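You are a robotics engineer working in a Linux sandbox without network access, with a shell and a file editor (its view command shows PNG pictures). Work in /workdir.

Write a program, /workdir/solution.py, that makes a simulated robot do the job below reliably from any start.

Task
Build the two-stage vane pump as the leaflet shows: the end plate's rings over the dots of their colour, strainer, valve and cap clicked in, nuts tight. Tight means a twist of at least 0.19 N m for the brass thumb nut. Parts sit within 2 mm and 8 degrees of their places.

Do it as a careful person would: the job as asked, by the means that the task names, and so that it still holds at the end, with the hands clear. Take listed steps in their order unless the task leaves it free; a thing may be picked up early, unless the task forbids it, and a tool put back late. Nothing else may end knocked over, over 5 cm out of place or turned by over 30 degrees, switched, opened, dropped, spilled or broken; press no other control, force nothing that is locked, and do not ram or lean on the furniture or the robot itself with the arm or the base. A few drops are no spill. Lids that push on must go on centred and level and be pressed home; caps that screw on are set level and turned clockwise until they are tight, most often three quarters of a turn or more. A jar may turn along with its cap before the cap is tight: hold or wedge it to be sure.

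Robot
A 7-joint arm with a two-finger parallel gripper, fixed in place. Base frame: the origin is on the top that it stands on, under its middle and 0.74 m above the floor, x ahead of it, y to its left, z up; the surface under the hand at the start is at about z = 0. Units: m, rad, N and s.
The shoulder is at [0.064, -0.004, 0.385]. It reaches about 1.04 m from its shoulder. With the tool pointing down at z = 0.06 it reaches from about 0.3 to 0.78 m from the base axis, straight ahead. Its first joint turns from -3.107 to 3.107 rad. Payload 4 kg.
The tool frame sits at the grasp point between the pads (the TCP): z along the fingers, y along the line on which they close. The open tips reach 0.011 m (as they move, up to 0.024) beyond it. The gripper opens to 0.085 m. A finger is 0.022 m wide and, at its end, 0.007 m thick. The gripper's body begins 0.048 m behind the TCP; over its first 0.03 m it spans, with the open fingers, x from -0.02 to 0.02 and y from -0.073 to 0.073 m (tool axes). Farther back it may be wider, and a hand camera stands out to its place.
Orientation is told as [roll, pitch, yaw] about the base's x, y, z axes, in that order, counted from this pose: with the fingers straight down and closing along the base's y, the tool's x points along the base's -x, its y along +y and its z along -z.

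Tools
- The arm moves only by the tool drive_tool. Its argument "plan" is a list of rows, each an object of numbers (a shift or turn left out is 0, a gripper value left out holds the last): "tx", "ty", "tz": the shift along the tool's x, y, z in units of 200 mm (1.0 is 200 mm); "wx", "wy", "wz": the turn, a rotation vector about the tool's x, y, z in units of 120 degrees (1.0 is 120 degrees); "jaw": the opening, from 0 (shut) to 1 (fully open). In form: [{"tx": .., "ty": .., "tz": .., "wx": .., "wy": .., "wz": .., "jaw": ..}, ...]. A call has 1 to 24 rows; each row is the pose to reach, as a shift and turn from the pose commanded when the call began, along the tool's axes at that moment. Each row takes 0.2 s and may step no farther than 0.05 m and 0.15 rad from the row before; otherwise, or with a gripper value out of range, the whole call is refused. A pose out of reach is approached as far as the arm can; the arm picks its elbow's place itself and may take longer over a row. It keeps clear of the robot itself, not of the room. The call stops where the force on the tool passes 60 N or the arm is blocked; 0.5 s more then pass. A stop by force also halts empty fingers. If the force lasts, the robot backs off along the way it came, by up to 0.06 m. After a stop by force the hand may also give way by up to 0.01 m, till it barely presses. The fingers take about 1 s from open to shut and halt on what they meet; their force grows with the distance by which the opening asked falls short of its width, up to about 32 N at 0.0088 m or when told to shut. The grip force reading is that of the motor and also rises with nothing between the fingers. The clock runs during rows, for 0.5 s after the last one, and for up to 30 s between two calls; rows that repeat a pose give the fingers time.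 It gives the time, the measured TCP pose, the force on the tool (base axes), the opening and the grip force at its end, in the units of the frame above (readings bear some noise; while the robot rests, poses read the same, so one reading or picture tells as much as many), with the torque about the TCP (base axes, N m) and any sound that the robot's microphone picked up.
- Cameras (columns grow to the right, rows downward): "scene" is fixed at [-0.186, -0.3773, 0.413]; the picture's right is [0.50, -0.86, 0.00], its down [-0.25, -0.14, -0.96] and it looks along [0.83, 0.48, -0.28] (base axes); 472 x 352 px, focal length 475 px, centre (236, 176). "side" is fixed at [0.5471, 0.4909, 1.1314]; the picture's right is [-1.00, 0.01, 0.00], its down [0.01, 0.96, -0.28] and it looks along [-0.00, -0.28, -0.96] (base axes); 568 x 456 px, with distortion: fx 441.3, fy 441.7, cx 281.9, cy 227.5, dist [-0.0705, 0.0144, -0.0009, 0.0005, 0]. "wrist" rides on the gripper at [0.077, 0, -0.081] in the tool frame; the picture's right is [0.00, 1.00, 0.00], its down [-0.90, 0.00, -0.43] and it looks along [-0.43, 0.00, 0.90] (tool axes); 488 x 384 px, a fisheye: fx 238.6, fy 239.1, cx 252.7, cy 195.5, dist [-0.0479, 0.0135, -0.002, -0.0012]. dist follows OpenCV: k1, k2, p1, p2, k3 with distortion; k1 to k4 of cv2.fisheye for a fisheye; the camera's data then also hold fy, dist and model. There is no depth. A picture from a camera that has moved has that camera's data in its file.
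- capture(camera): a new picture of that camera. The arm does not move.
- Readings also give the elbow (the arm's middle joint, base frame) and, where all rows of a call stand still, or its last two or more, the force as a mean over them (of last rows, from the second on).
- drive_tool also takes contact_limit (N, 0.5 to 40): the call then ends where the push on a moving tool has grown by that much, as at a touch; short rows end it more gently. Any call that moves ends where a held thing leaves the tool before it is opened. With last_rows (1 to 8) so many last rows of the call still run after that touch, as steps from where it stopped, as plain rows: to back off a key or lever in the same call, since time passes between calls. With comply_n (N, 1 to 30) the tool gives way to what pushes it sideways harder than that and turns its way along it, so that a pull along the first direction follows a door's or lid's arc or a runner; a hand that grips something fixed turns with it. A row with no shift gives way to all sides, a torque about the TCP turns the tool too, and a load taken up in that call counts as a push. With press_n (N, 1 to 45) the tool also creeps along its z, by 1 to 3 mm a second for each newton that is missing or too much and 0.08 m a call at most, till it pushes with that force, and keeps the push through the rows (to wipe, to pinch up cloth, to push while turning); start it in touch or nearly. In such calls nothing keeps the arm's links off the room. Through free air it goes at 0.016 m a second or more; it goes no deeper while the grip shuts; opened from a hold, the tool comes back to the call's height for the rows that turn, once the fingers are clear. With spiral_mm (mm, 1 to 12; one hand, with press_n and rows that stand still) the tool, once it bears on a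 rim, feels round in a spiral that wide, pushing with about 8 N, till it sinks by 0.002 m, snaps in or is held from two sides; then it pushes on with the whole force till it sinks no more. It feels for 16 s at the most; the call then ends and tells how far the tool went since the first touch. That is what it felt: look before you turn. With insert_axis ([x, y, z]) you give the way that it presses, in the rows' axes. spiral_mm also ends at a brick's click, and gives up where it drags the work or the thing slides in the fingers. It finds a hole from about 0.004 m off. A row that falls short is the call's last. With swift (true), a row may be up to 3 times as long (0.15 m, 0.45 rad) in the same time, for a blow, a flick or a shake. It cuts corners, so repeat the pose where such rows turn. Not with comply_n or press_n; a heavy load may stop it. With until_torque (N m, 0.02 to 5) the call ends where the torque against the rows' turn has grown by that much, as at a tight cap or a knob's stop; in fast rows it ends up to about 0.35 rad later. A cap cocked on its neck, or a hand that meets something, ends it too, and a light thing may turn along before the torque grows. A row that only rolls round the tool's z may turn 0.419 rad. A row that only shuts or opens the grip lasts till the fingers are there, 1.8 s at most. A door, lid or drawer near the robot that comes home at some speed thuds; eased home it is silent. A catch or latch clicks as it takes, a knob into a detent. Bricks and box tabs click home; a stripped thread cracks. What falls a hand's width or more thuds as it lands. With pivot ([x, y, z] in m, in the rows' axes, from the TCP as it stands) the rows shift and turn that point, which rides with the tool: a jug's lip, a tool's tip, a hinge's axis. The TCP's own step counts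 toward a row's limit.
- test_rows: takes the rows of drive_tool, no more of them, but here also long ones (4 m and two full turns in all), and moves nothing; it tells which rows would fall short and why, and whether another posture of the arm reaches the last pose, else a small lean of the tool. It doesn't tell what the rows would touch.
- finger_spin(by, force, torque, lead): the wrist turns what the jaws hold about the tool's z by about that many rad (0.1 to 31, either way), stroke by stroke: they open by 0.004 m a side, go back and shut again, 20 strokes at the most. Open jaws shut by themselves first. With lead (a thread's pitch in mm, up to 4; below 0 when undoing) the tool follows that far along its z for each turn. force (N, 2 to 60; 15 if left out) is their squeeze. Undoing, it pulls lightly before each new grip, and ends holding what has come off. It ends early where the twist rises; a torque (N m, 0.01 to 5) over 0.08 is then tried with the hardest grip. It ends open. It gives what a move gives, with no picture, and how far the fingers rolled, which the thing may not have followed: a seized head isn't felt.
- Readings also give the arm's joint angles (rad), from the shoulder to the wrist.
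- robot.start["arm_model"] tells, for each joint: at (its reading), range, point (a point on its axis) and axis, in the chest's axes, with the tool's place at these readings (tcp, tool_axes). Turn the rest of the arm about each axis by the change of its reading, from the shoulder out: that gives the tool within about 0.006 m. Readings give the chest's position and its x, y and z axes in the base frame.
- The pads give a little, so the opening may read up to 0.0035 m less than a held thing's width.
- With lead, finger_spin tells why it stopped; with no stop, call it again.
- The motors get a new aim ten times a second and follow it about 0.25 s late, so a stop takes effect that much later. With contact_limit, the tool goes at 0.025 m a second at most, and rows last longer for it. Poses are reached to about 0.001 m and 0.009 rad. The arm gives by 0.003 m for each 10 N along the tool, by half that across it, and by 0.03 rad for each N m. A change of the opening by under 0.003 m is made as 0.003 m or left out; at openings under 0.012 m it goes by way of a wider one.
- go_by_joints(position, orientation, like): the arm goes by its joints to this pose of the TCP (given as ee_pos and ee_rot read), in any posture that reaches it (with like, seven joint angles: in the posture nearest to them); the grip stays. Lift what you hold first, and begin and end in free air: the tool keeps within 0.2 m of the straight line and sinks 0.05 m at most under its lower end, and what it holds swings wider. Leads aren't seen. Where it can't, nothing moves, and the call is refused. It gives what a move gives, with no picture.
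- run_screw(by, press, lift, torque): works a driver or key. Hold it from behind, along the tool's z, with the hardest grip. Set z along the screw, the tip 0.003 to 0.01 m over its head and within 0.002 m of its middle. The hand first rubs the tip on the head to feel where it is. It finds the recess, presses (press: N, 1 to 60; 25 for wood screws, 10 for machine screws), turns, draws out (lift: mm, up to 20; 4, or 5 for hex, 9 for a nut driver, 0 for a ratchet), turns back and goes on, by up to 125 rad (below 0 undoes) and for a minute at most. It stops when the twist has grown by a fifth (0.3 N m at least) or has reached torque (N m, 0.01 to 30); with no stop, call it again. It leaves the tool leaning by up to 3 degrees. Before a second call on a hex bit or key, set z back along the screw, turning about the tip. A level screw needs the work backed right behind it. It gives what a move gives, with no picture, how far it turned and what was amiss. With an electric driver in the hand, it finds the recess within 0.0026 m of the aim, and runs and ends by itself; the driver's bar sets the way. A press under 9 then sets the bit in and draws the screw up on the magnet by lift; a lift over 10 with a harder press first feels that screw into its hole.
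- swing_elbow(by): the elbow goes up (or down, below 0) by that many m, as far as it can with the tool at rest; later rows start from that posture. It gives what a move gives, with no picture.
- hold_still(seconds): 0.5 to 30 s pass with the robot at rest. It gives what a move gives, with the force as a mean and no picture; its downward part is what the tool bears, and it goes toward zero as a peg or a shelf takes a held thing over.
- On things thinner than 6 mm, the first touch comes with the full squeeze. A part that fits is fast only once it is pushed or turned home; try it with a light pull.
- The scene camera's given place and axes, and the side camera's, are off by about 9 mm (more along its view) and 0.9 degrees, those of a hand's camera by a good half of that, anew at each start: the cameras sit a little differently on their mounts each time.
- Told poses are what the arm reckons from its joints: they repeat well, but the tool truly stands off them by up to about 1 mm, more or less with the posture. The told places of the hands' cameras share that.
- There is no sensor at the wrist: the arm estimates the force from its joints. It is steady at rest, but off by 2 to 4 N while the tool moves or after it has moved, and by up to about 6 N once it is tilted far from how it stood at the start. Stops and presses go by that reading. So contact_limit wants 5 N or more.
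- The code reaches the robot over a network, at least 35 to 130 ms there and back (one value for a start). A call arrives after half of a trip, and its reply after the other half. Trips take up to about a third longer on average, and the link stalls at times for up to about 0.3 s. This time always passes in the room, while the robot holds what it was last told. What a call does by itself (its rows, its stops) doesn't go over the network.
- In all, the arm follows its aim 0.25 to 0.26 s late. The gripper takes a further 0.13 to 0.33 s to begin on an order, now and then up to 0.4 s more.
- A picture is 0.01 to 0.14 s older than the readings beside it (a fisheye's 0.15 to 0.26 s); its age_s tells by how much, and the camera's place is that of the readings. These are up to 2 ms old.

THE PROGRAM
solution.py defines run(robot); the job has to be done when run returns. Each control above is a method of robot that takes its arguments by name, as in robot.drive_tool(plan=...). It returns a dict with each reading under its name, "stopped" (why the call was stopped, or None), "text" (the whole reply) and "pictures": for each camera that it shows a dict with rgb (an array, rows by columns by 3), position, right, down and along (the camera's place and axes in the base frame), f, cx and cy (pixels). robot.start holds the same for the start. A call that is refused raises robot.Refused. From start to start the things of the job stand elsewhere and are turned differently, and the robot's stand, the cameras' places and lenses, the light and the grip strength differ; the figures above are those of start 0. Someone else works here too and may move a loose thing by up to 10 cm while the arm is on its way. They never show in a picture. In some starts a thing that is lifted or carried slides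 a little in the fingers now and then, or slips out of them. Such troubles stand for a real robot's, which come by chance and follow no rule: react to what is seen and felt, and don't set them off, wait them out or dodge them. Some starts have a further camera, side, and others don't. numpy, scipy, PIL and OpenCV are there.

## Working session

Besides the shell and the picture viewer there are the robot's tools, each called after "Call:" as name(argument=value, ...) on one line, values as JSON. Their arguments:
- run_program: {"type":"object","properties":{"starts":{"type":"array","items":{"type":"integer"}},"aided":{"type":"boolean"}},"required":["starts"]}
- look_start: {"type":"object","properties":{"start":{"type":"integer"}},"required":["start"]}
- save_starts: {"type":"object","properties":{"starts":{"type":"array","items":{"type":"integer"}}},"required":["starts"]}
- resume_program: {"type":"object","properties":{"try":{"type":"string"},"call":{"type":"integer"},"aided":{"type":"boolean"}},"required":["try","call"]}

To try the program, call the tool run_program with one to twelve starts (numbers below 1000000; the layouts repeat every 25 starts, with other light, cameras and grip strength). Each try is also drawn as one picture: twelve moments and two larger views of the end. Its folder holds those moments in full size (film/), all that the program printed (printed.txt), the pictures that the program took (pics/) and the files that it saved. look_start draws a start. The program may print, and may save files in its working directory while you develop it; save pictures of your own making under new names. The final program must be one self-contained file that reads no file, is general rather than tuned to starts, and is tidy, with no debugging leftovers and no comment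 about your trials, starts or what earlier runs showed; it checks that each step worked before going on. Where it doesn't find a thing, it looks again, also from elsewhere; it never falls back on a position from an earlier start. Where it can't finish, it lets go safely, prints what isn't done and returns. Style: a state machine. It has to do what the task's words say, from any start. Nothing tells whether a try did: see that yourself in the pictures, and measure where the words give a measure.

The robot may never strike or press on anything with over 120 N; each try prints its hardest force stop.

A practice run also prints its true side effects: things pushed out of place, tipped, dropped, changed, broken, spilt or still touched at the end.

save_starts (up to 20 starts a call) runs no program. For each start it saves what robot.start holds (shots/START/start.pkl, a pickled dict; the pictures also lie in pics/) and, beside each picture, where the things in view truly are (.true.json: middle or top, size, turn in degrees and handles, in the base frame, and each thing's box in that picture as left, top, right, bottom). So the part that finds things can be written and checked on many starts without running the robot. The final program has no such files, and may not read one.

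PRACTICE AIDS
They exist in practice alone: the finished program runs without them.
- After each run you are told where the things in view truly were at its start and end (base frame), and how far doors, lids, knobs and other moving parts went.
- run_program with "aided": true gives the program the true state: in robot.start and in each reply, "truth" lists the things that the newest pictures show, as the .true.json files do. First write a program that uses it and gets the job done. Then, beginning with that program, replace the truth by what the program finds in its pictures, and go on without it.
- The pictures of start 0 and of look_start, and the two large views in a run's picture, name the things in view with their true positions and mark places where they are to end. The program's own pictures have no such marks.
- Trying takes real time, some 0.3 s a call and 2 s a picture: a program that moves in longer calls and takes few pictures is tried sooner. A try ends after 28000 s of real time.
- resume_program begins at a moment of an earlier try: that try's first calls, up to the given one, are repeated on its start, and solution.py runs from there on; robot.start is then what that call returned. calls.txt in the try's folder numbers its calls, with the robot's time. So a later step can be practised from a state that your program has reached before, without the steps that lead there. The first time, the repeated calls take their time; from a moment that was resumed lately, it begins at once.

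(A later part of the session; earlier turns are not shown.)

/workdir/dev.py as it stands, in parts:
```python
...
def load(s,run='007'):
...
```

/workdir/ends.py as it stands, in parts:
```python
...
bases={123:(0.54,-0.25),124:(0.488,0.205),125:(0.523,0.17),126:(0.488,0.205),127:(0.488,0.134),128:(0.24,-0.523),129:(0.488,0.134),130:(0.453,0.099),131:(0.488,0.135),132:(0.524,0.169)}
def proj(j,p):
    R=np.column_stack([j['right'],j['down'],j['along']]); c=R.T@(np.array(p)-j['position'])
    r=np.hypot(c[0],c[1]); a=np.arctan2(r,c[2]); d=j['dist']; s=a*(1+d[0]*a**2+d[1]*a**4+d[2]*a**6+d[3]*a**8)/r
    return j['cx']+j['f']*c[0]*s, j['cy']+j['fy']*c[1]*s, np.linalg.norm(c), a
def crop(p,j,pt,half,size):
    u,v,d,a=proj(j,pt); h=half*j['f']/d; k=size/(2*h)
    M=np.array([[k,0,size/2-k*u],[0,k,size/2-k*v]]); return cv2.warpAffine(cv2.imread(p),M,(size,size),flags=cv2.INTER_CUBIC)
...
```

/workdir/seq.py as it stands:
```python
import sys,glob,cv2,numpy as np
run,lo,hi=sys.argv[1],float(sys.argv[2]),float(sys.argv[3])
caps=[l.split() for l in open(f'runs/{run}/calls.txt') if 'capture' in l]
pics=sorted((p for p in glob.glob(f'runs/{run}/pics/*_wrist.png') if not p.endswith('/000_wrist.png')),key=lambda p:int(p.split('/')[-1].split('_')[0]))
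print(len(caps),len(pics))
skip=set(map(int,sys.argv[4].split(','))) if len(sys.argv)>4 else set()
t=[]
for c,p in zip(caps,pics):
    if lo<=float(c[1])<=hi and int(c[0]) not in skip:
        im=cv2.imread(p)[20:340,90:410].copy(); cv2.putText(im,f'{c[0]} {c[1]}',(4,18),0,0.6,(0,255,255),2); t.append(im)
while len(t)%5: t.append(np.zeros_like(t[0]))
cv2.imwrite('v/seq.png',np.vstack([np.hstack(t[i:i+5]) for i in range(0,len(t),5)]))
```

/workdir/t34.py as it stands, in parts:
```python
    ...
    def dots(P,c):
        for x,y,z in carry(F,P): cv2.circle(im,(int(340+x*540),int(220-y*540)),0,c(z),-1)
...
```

View /workdir/v/seq_cap.png

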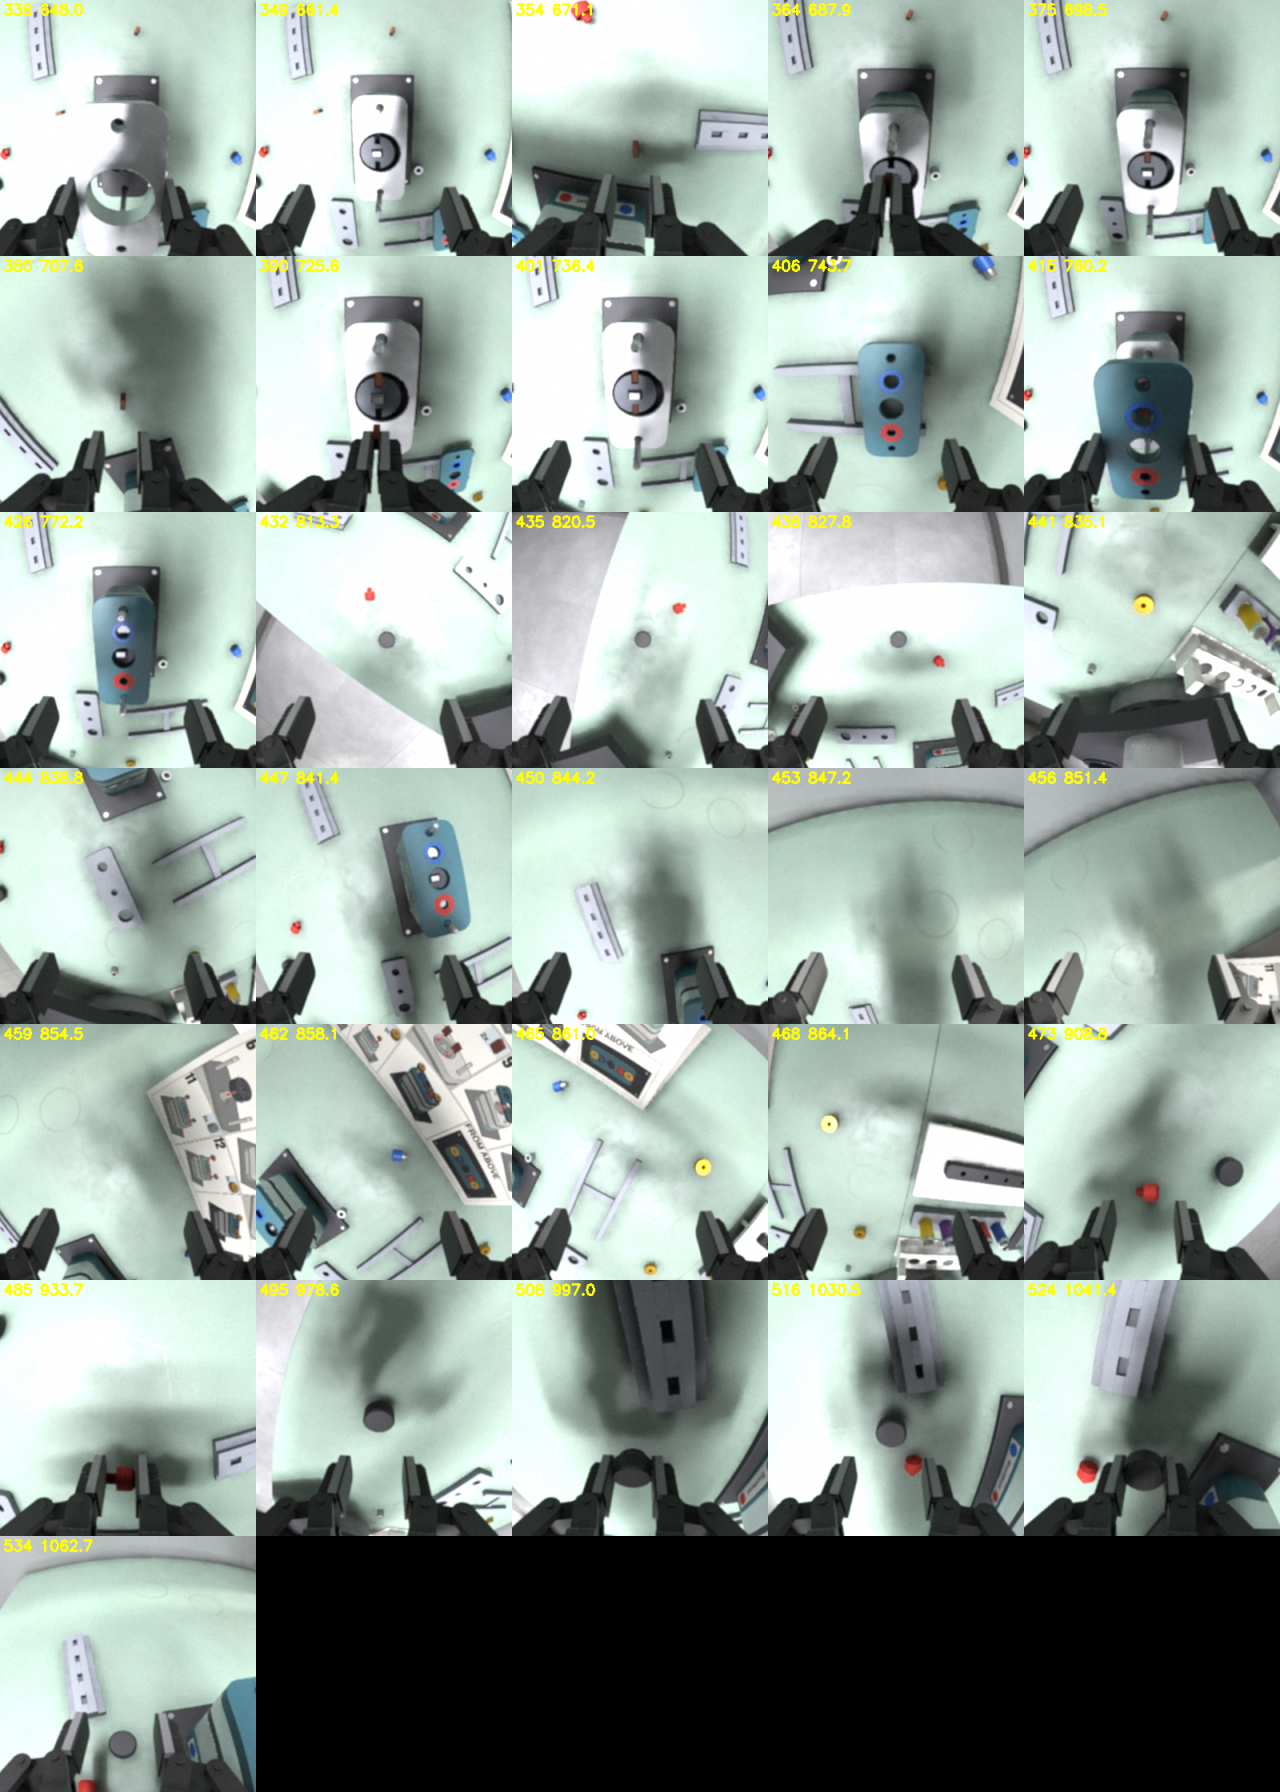

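View /workdir/v/ends.png

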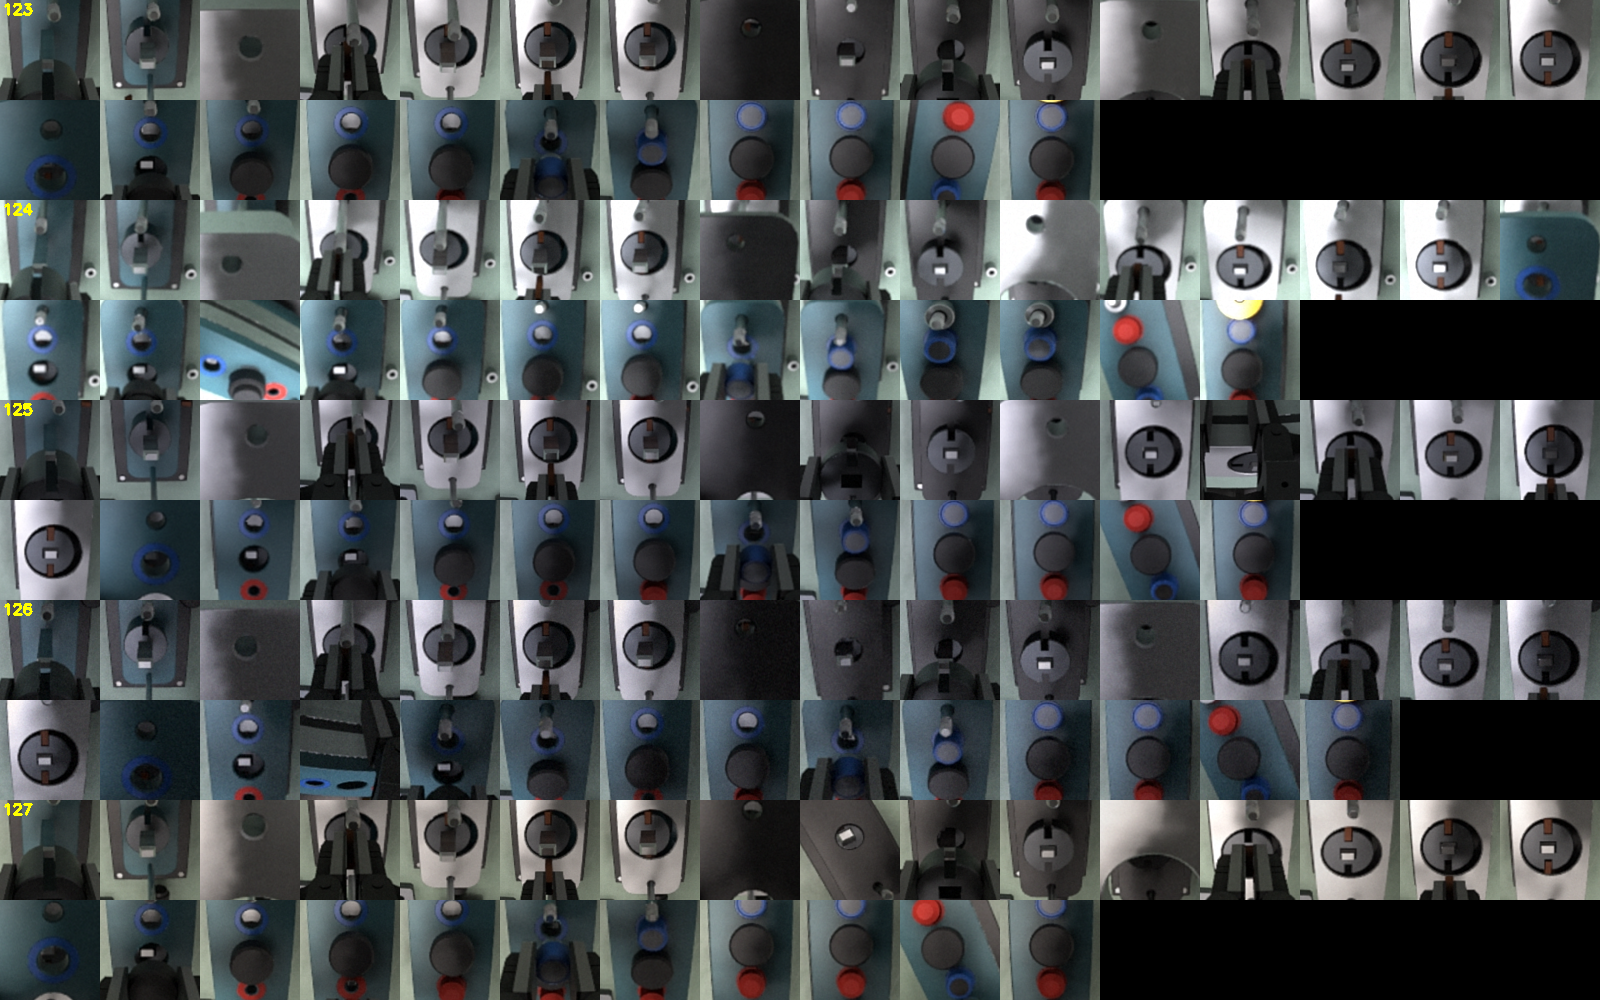

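```bash
cd /workdir; python3 ends.py 128 129 130 131 132; cat > dots.py <<'E'
import glob,json,cv2,numpy as np
from ends import bases,proj,crop
yaws={123:0,124:45,125:45,126:45,127:45,128:-45,129:45,130:45,131:45,132:45}
rows=[]
for s,b in bases.items():
    pics=sorted(glob.glob(f'runs/054_start{s}/pics/*_wrist.png'),key=lambda p:int(p.split('/')[-1].split('_')[0]))
    a=np.radians(yaws[s]); n=np.array([-np.sin(a),np.cos(a)]); c=[]
    late=pics[int(len(pics)*0.72):]
    for p in late:
        j=json.load(open(p[:-3]+'json')); u,v,d,ang=proj(j,(*b,0.06)); w=np.array(j['position'])-(*b,0.06)
        if 50<u<440 and 30<v<300 and ang<0.9: c.append((abs(w[:2]@n)/d/d**0.5,p,j))
    c.sort(key=lambda x:-x[0])
    t=[crop(p,j,(*b,0.06),0.09,260) for _,p,j in c[:2]]
    t+=[np.zeros((260,260,3),np.uint8)]*(2-len(t))
    cv2.putText(t[0],str(s),(2,16),0,0.6,(0,255,255),2); rows.append(np.vstack(t))
cv2.imwrite('v/dots.png',np.vstack([np.hstack(rows[:5]),np.hstack(rows[5:])]))
E
python3 dots.py; cat runs/054_start1*/printed.txt | sort | uniq -c; cmp solution.py runs/054_start123/solution.py && echo same
```

```text
128 28
129 27
130 28
131 26
132 27
      3 approach: the tall rotor isn't where it was
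      2 bring: the arm was stopped on its way
      1 grasp: the fingers haven't got the short rotor
      1 grasp: the fingers haven't got the tall rotor
      1 grasp: the fingers haven't got the tall vane
      1 make_room: the cap can't be grasped
      1 push_home: the cap doesn't click in
same
```

View /workdir/v/ends.png

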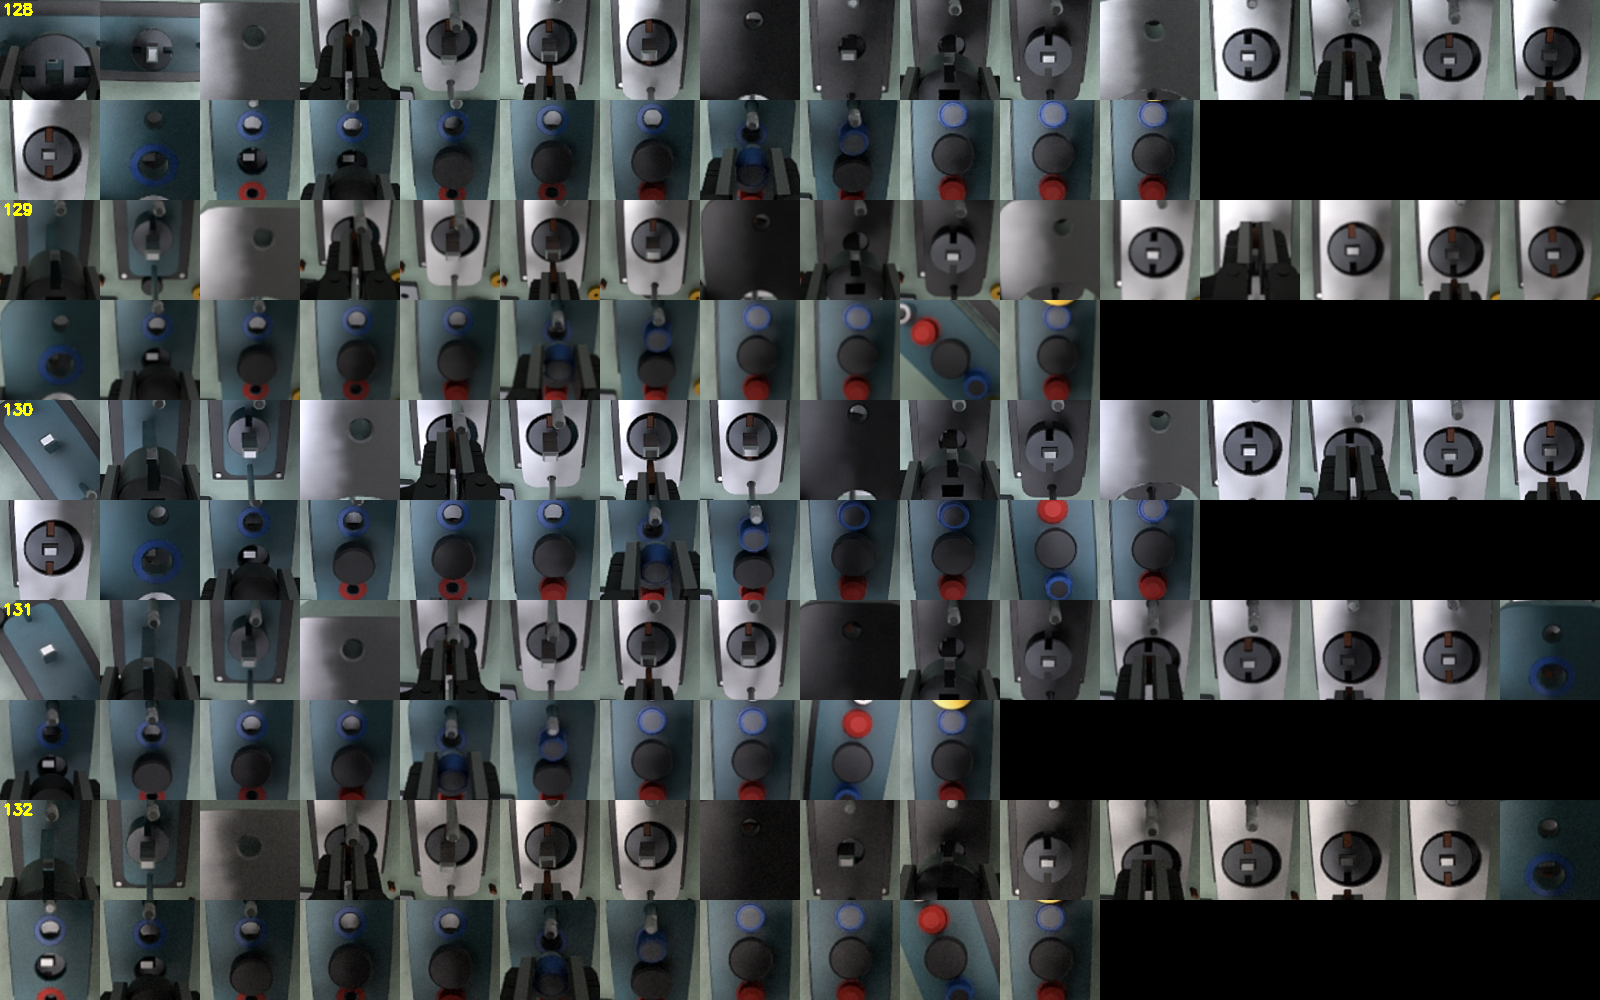

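View /workdir/v/dots.png

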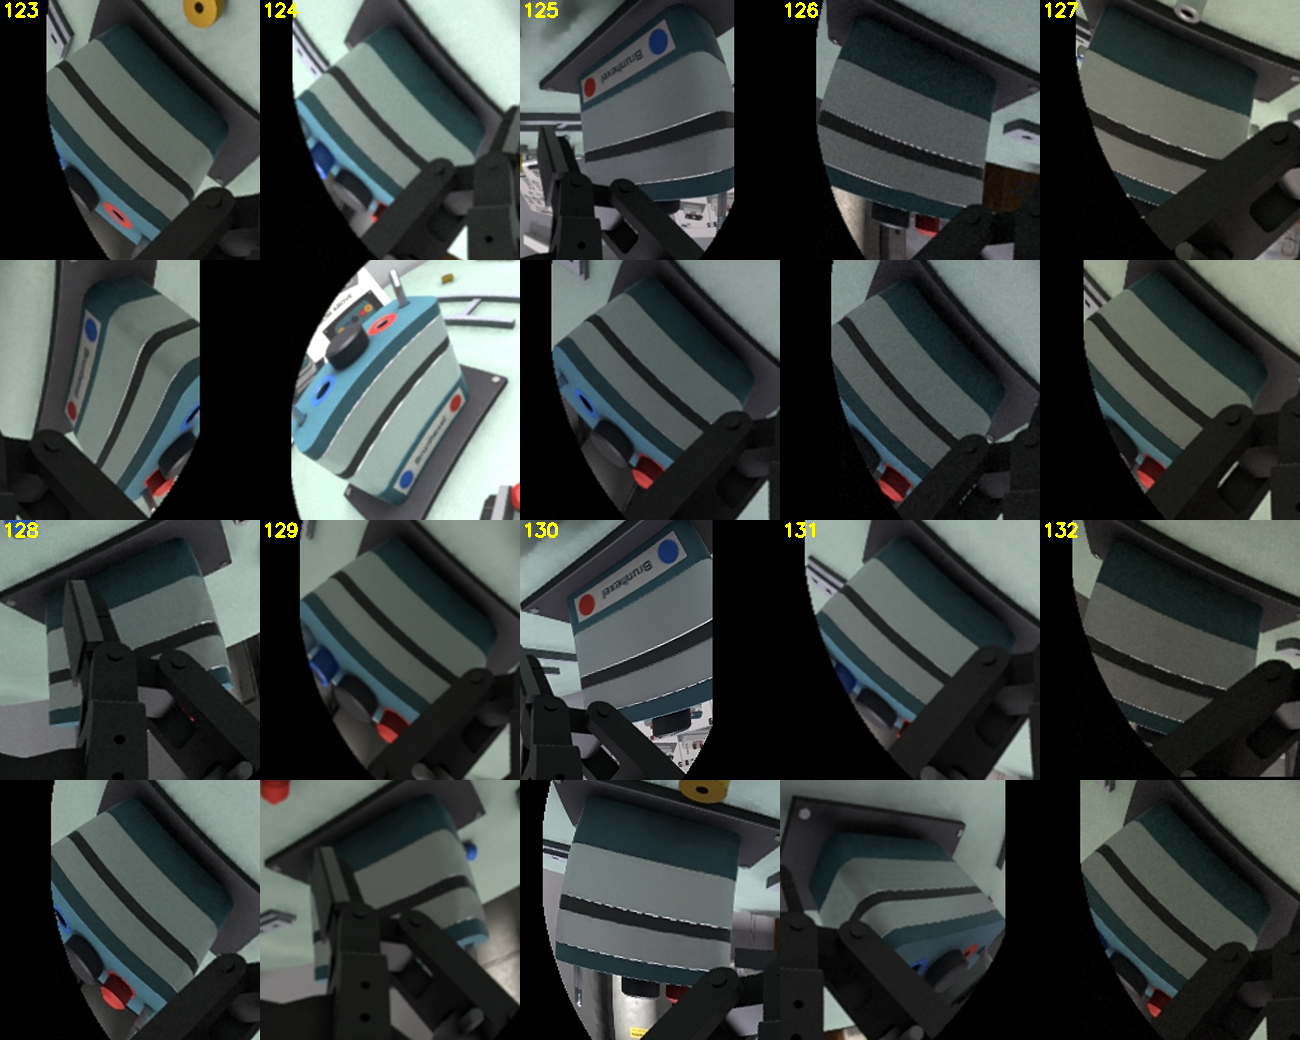

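```bash
cd /workdir; cat > dots2.py <<'E'
import glob,json,cv2,numpy as np
from ends import bases,proj
valve={123:(0.514,-0.25),124:(0.47,0.187),125:(0.505,0.152),126:(0.47,0.186),127:(0.47,0.116),128:(0.222,-0.505),129:(0.47,0.116),130:(0.434,0.081),131:(0.47,0.116),132:(0.505,0.151)}
for s,b in bases.items():
    b=np.array(b); x=np.array(valve[s])-b; x/=np.linalg.norm(x); n=np.array([-x[1],x[0]])
    pics=sorted(glob.glob(f'runs/054_start{s}/pics/*_wrist.png'),key=lambda p:int(p.split('/')[-1].split('_')[0]))
    cnt=np.zeros((2,2),int)
    for p in pics:
        j=json.load(open(p[:-3]+'json')); im=cv2.imread(p).astype(float)
        for side in (-1,1):
            w=np.array(j['position'])-(*b,0.022)
            if side*(w[:2]@n)/np.linalg.norm(w)<0.45: continue
            for e,end in enumerate((1,-1)):
                u,v,d,a=proj(j,(*(b+end*0.035*x+side*0.0268*n),0.022))
                if a<0.9 and 10<u<470 and 10<v<370 and d<0.3:
                    q=im[int(v)-2:int(v)+3,int(u)-2:int(u)+3].reshape(-1,3)+8
                    cnt[e,0]+=np.any(q[:,2]>1.7*np.maximum(q[:,0],q[:,1])); cnt[e,1]+=np.any(q[:,0]>1.5*np.maximum(q[:,2],q[:,1]))
    print(s,'under valve red/blue',cnt[0],' under strainer red/blue',cnt[1])
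E
python3 dots2.py
for s in 123 128; do echo $s; awk '{printf "%s:%s%s ", $1, $2, ($4=="drive_tool"?"d":$4=="capture"?"C":$4=="go_by_joints"?"J":"S")}' runs/054_start$s/calls.txt | tr ' ' '\n' | grep C | tr '\n' ' ' | fold -w 220; echo; done
```

```text
123 under valve red/blue [3 0]  under strainer red/blue [0 2]
124 under valve red/blue [2 0]  under strainer red/blue [0 3]
125 under valve red/blue [5 0]  under strainer red/blue [0 7]
126 under valve red/blue [2 0]  under strainer red/blue [0 1]
127 under valve red/blue [1 0]  under strainer red/blue [0 0]
128 under valve red/blue [5 0]  under strainer red/blue [0 5]
129 under valve red/blue [2 0]  under strainer red/blue [0 5]
130 under valve red/blue [4 0]  under strainer red/blue [0 4]
131 under valve red/blue [3 0]  under strainer red/blue [0 2]
132 under valve red/blue [1 0]  under strainer red/blue [0 3]
123
2:1.1C 5:19.5C 8:26.0C 11:32.5C 14:41.2C 17:50.5C 20:55.5C 23:59.4C 26:64.0C 29:72.8C 32:75.8C 35:79.3C 38:82.1C 41:85.5C 44:90.3C 47:94.3C 50:98.6C 53:101.8C 56:104.8C 60:142.5C 63:147.2C 66:153.4C 69:159.5C 75:174.1C 7
8:180.2C 81:186.3C 84:193.2C 87:196.2C 90:199.7C 93:202.6C 96:206.4C 99:209.9C 102:213.7C 105:216.5C 108:219.8C 111:222.7C 115:259.5C 125:277.6C 134:290.2C 137:297.2C 148:318.5C 152:326.3C 162:344.1C 170:357.3C 175:365.8
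C 184:382.6C 195:394.7C 198:402.7C 201:409.3C 204:415.9C 208:425.2C 218:443.4C 225:452.0C 228:460.2C 231:466.9C 234:473.6C 238:481.7C 249:501.2C 259:515.5C 264:522.8C 277:548.2C 280:555.3C 283:562.4C 286:569.5C 289:572.5
C 292:575.1C 295:578.2C 298:581.5C 301:585.0C 304:589.0C 307:593.1C 310:596.4C 313:599.6C 318:638.1C 327:652.8C 334:661.7C 339:675.7C 349:704.0C 357:716.9C 366:732.4C 377:746.1C 382:755.2C 391:772.2C 398:780.6C 403:790.0
C 413:808.9C 422:824.4C 433:840.0C 442:849.7C 447:856.7C 456:874.4C 466:886.5C 471:894.4C 480:907.8C 493:922.3C 498:936.0C 506:949.5C 515:966.2C 525:986.9C 533:999.7C 542:1015.5C 555:1029.6C 560:1044.0C 569:1061.1C 578:1
082.4C 587:1104.6C 595:1116.6C 605:1132.7C 615:1144.6C 621:1154.0C 630:1171.8C 637:1180.9C 642:1189.7C 650:1201.5C 658:1211.5C 663:1220.1C 672:1235.1C 688:1462.6C 693:1475.4C 703:1492.7C 711:1502.6C 720:1517.2C 736:1738.
5C 
128
2:1.0C 5:19.1C 8:25.4C 11:31.7C 14:40.4C 17:49.4C 20:54.0C 23:57.9C 26:62.1C 29:70.7C 32:73.5C 35:76.8C 38:79.6C 41:83.2C 44:86.6C 47:90.4C 50:94.7C 53:97.8C 56:100.5C 60:137.8C 70:157.6C 81:170.8C 86:181.9C 95:197.3C 10
2:210.1C 106:216.5C 116:231.6C 123:239.8C 126:247.3C 129:253.6C 132:260.0C 136:270.0C 146:286.0C 155:295.9C 158:303.5C 161:309.9C 164:316.4C 168:324.4C 177:342.1C 184:354.2C 189:362.6C 199:379.3C 210:390.9C 214:397.8C 22
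7:423.2C 231:431.3C 242:450.7C 253:463.9C 257:469.3C 265:480.9C 273:489.6C 278:496.4C 287:509.8C 298:521.3C 303:528.4C 317:554.0C 320:561.3C 323:568.6C 326:575.9C 329:578.5C 332:581.9C 335:584.9C 338:588.7C 341:591.8C 34
4:595.3C 347:598.1C 350:601.4C 353:604.3C 357:630.1C 367:648.0C 378:660.6C 383:667.3C 392:681.6C 405:694.7C 411:705.7C 421:726.1C 430:741.8C 439:757.2C 448:768.0C 453:780.2C 463:804.0C 472:820.1C 481:834.9C 492:846.7C 49
8:855.3C 507:870.0C 516:880.3C 520:886.5C 529:902.2C 540:914.4C 544:921.9C 554:942.6C 567:1160.7C 572:1170.5C 581:1185.9C 589:1194.5C 598:1208.6C 617:1441.9C 
```

```bash
cd /workdir; python3 seq.py 054_start123 520 565 >/dev/null; cp v/seq.png v/s1.png; python3 seq.py 054_start128 520 570 >/dev/null; python3 - <<'E'
import cv2,numpy as np
cv2.imwrite('/workdir/v/seq2.png',np.vstack([cv2.imread('/workdir/v/s1.png'),cv2.imread('/workdir/v/seq.png')]))
E
rm -f resume.json; cmp solution.py runs/054_start132/solution.py && echo same
```

```text
same
```

View /workdir/v/seq2.png

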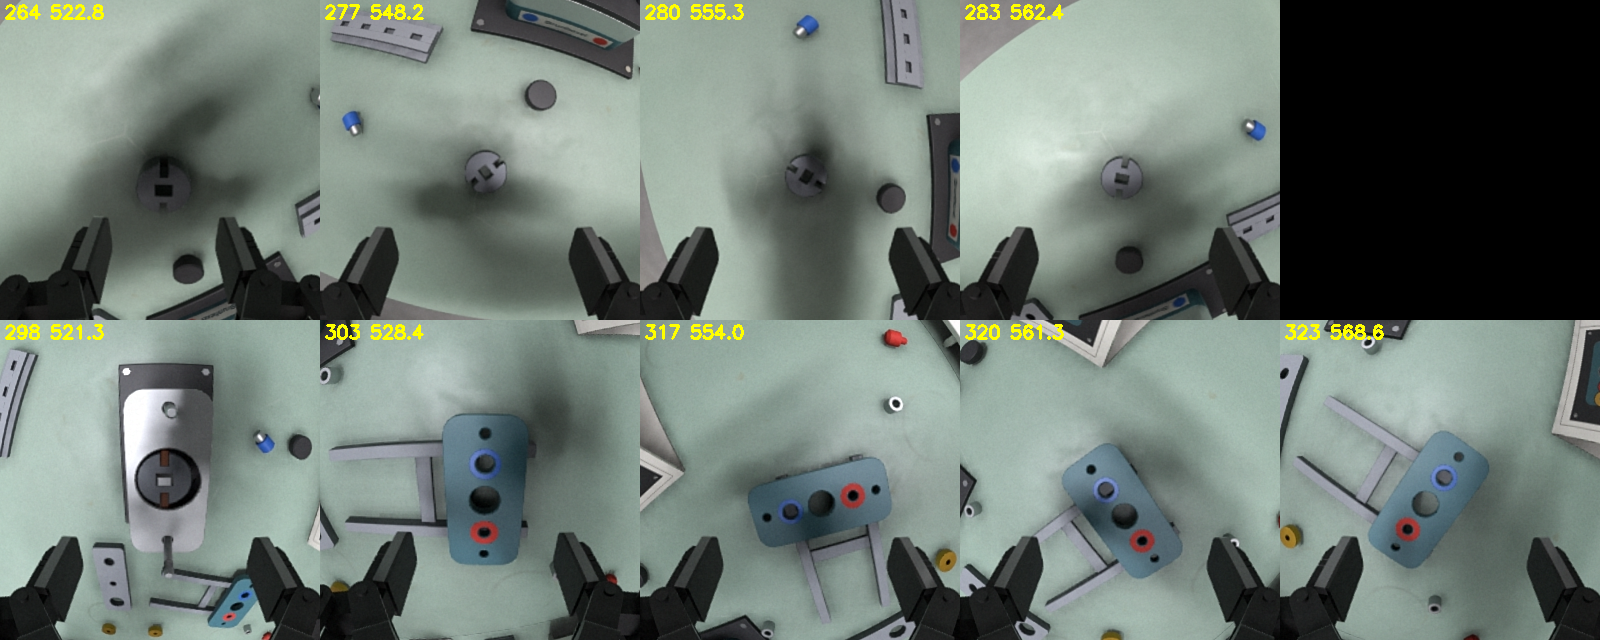

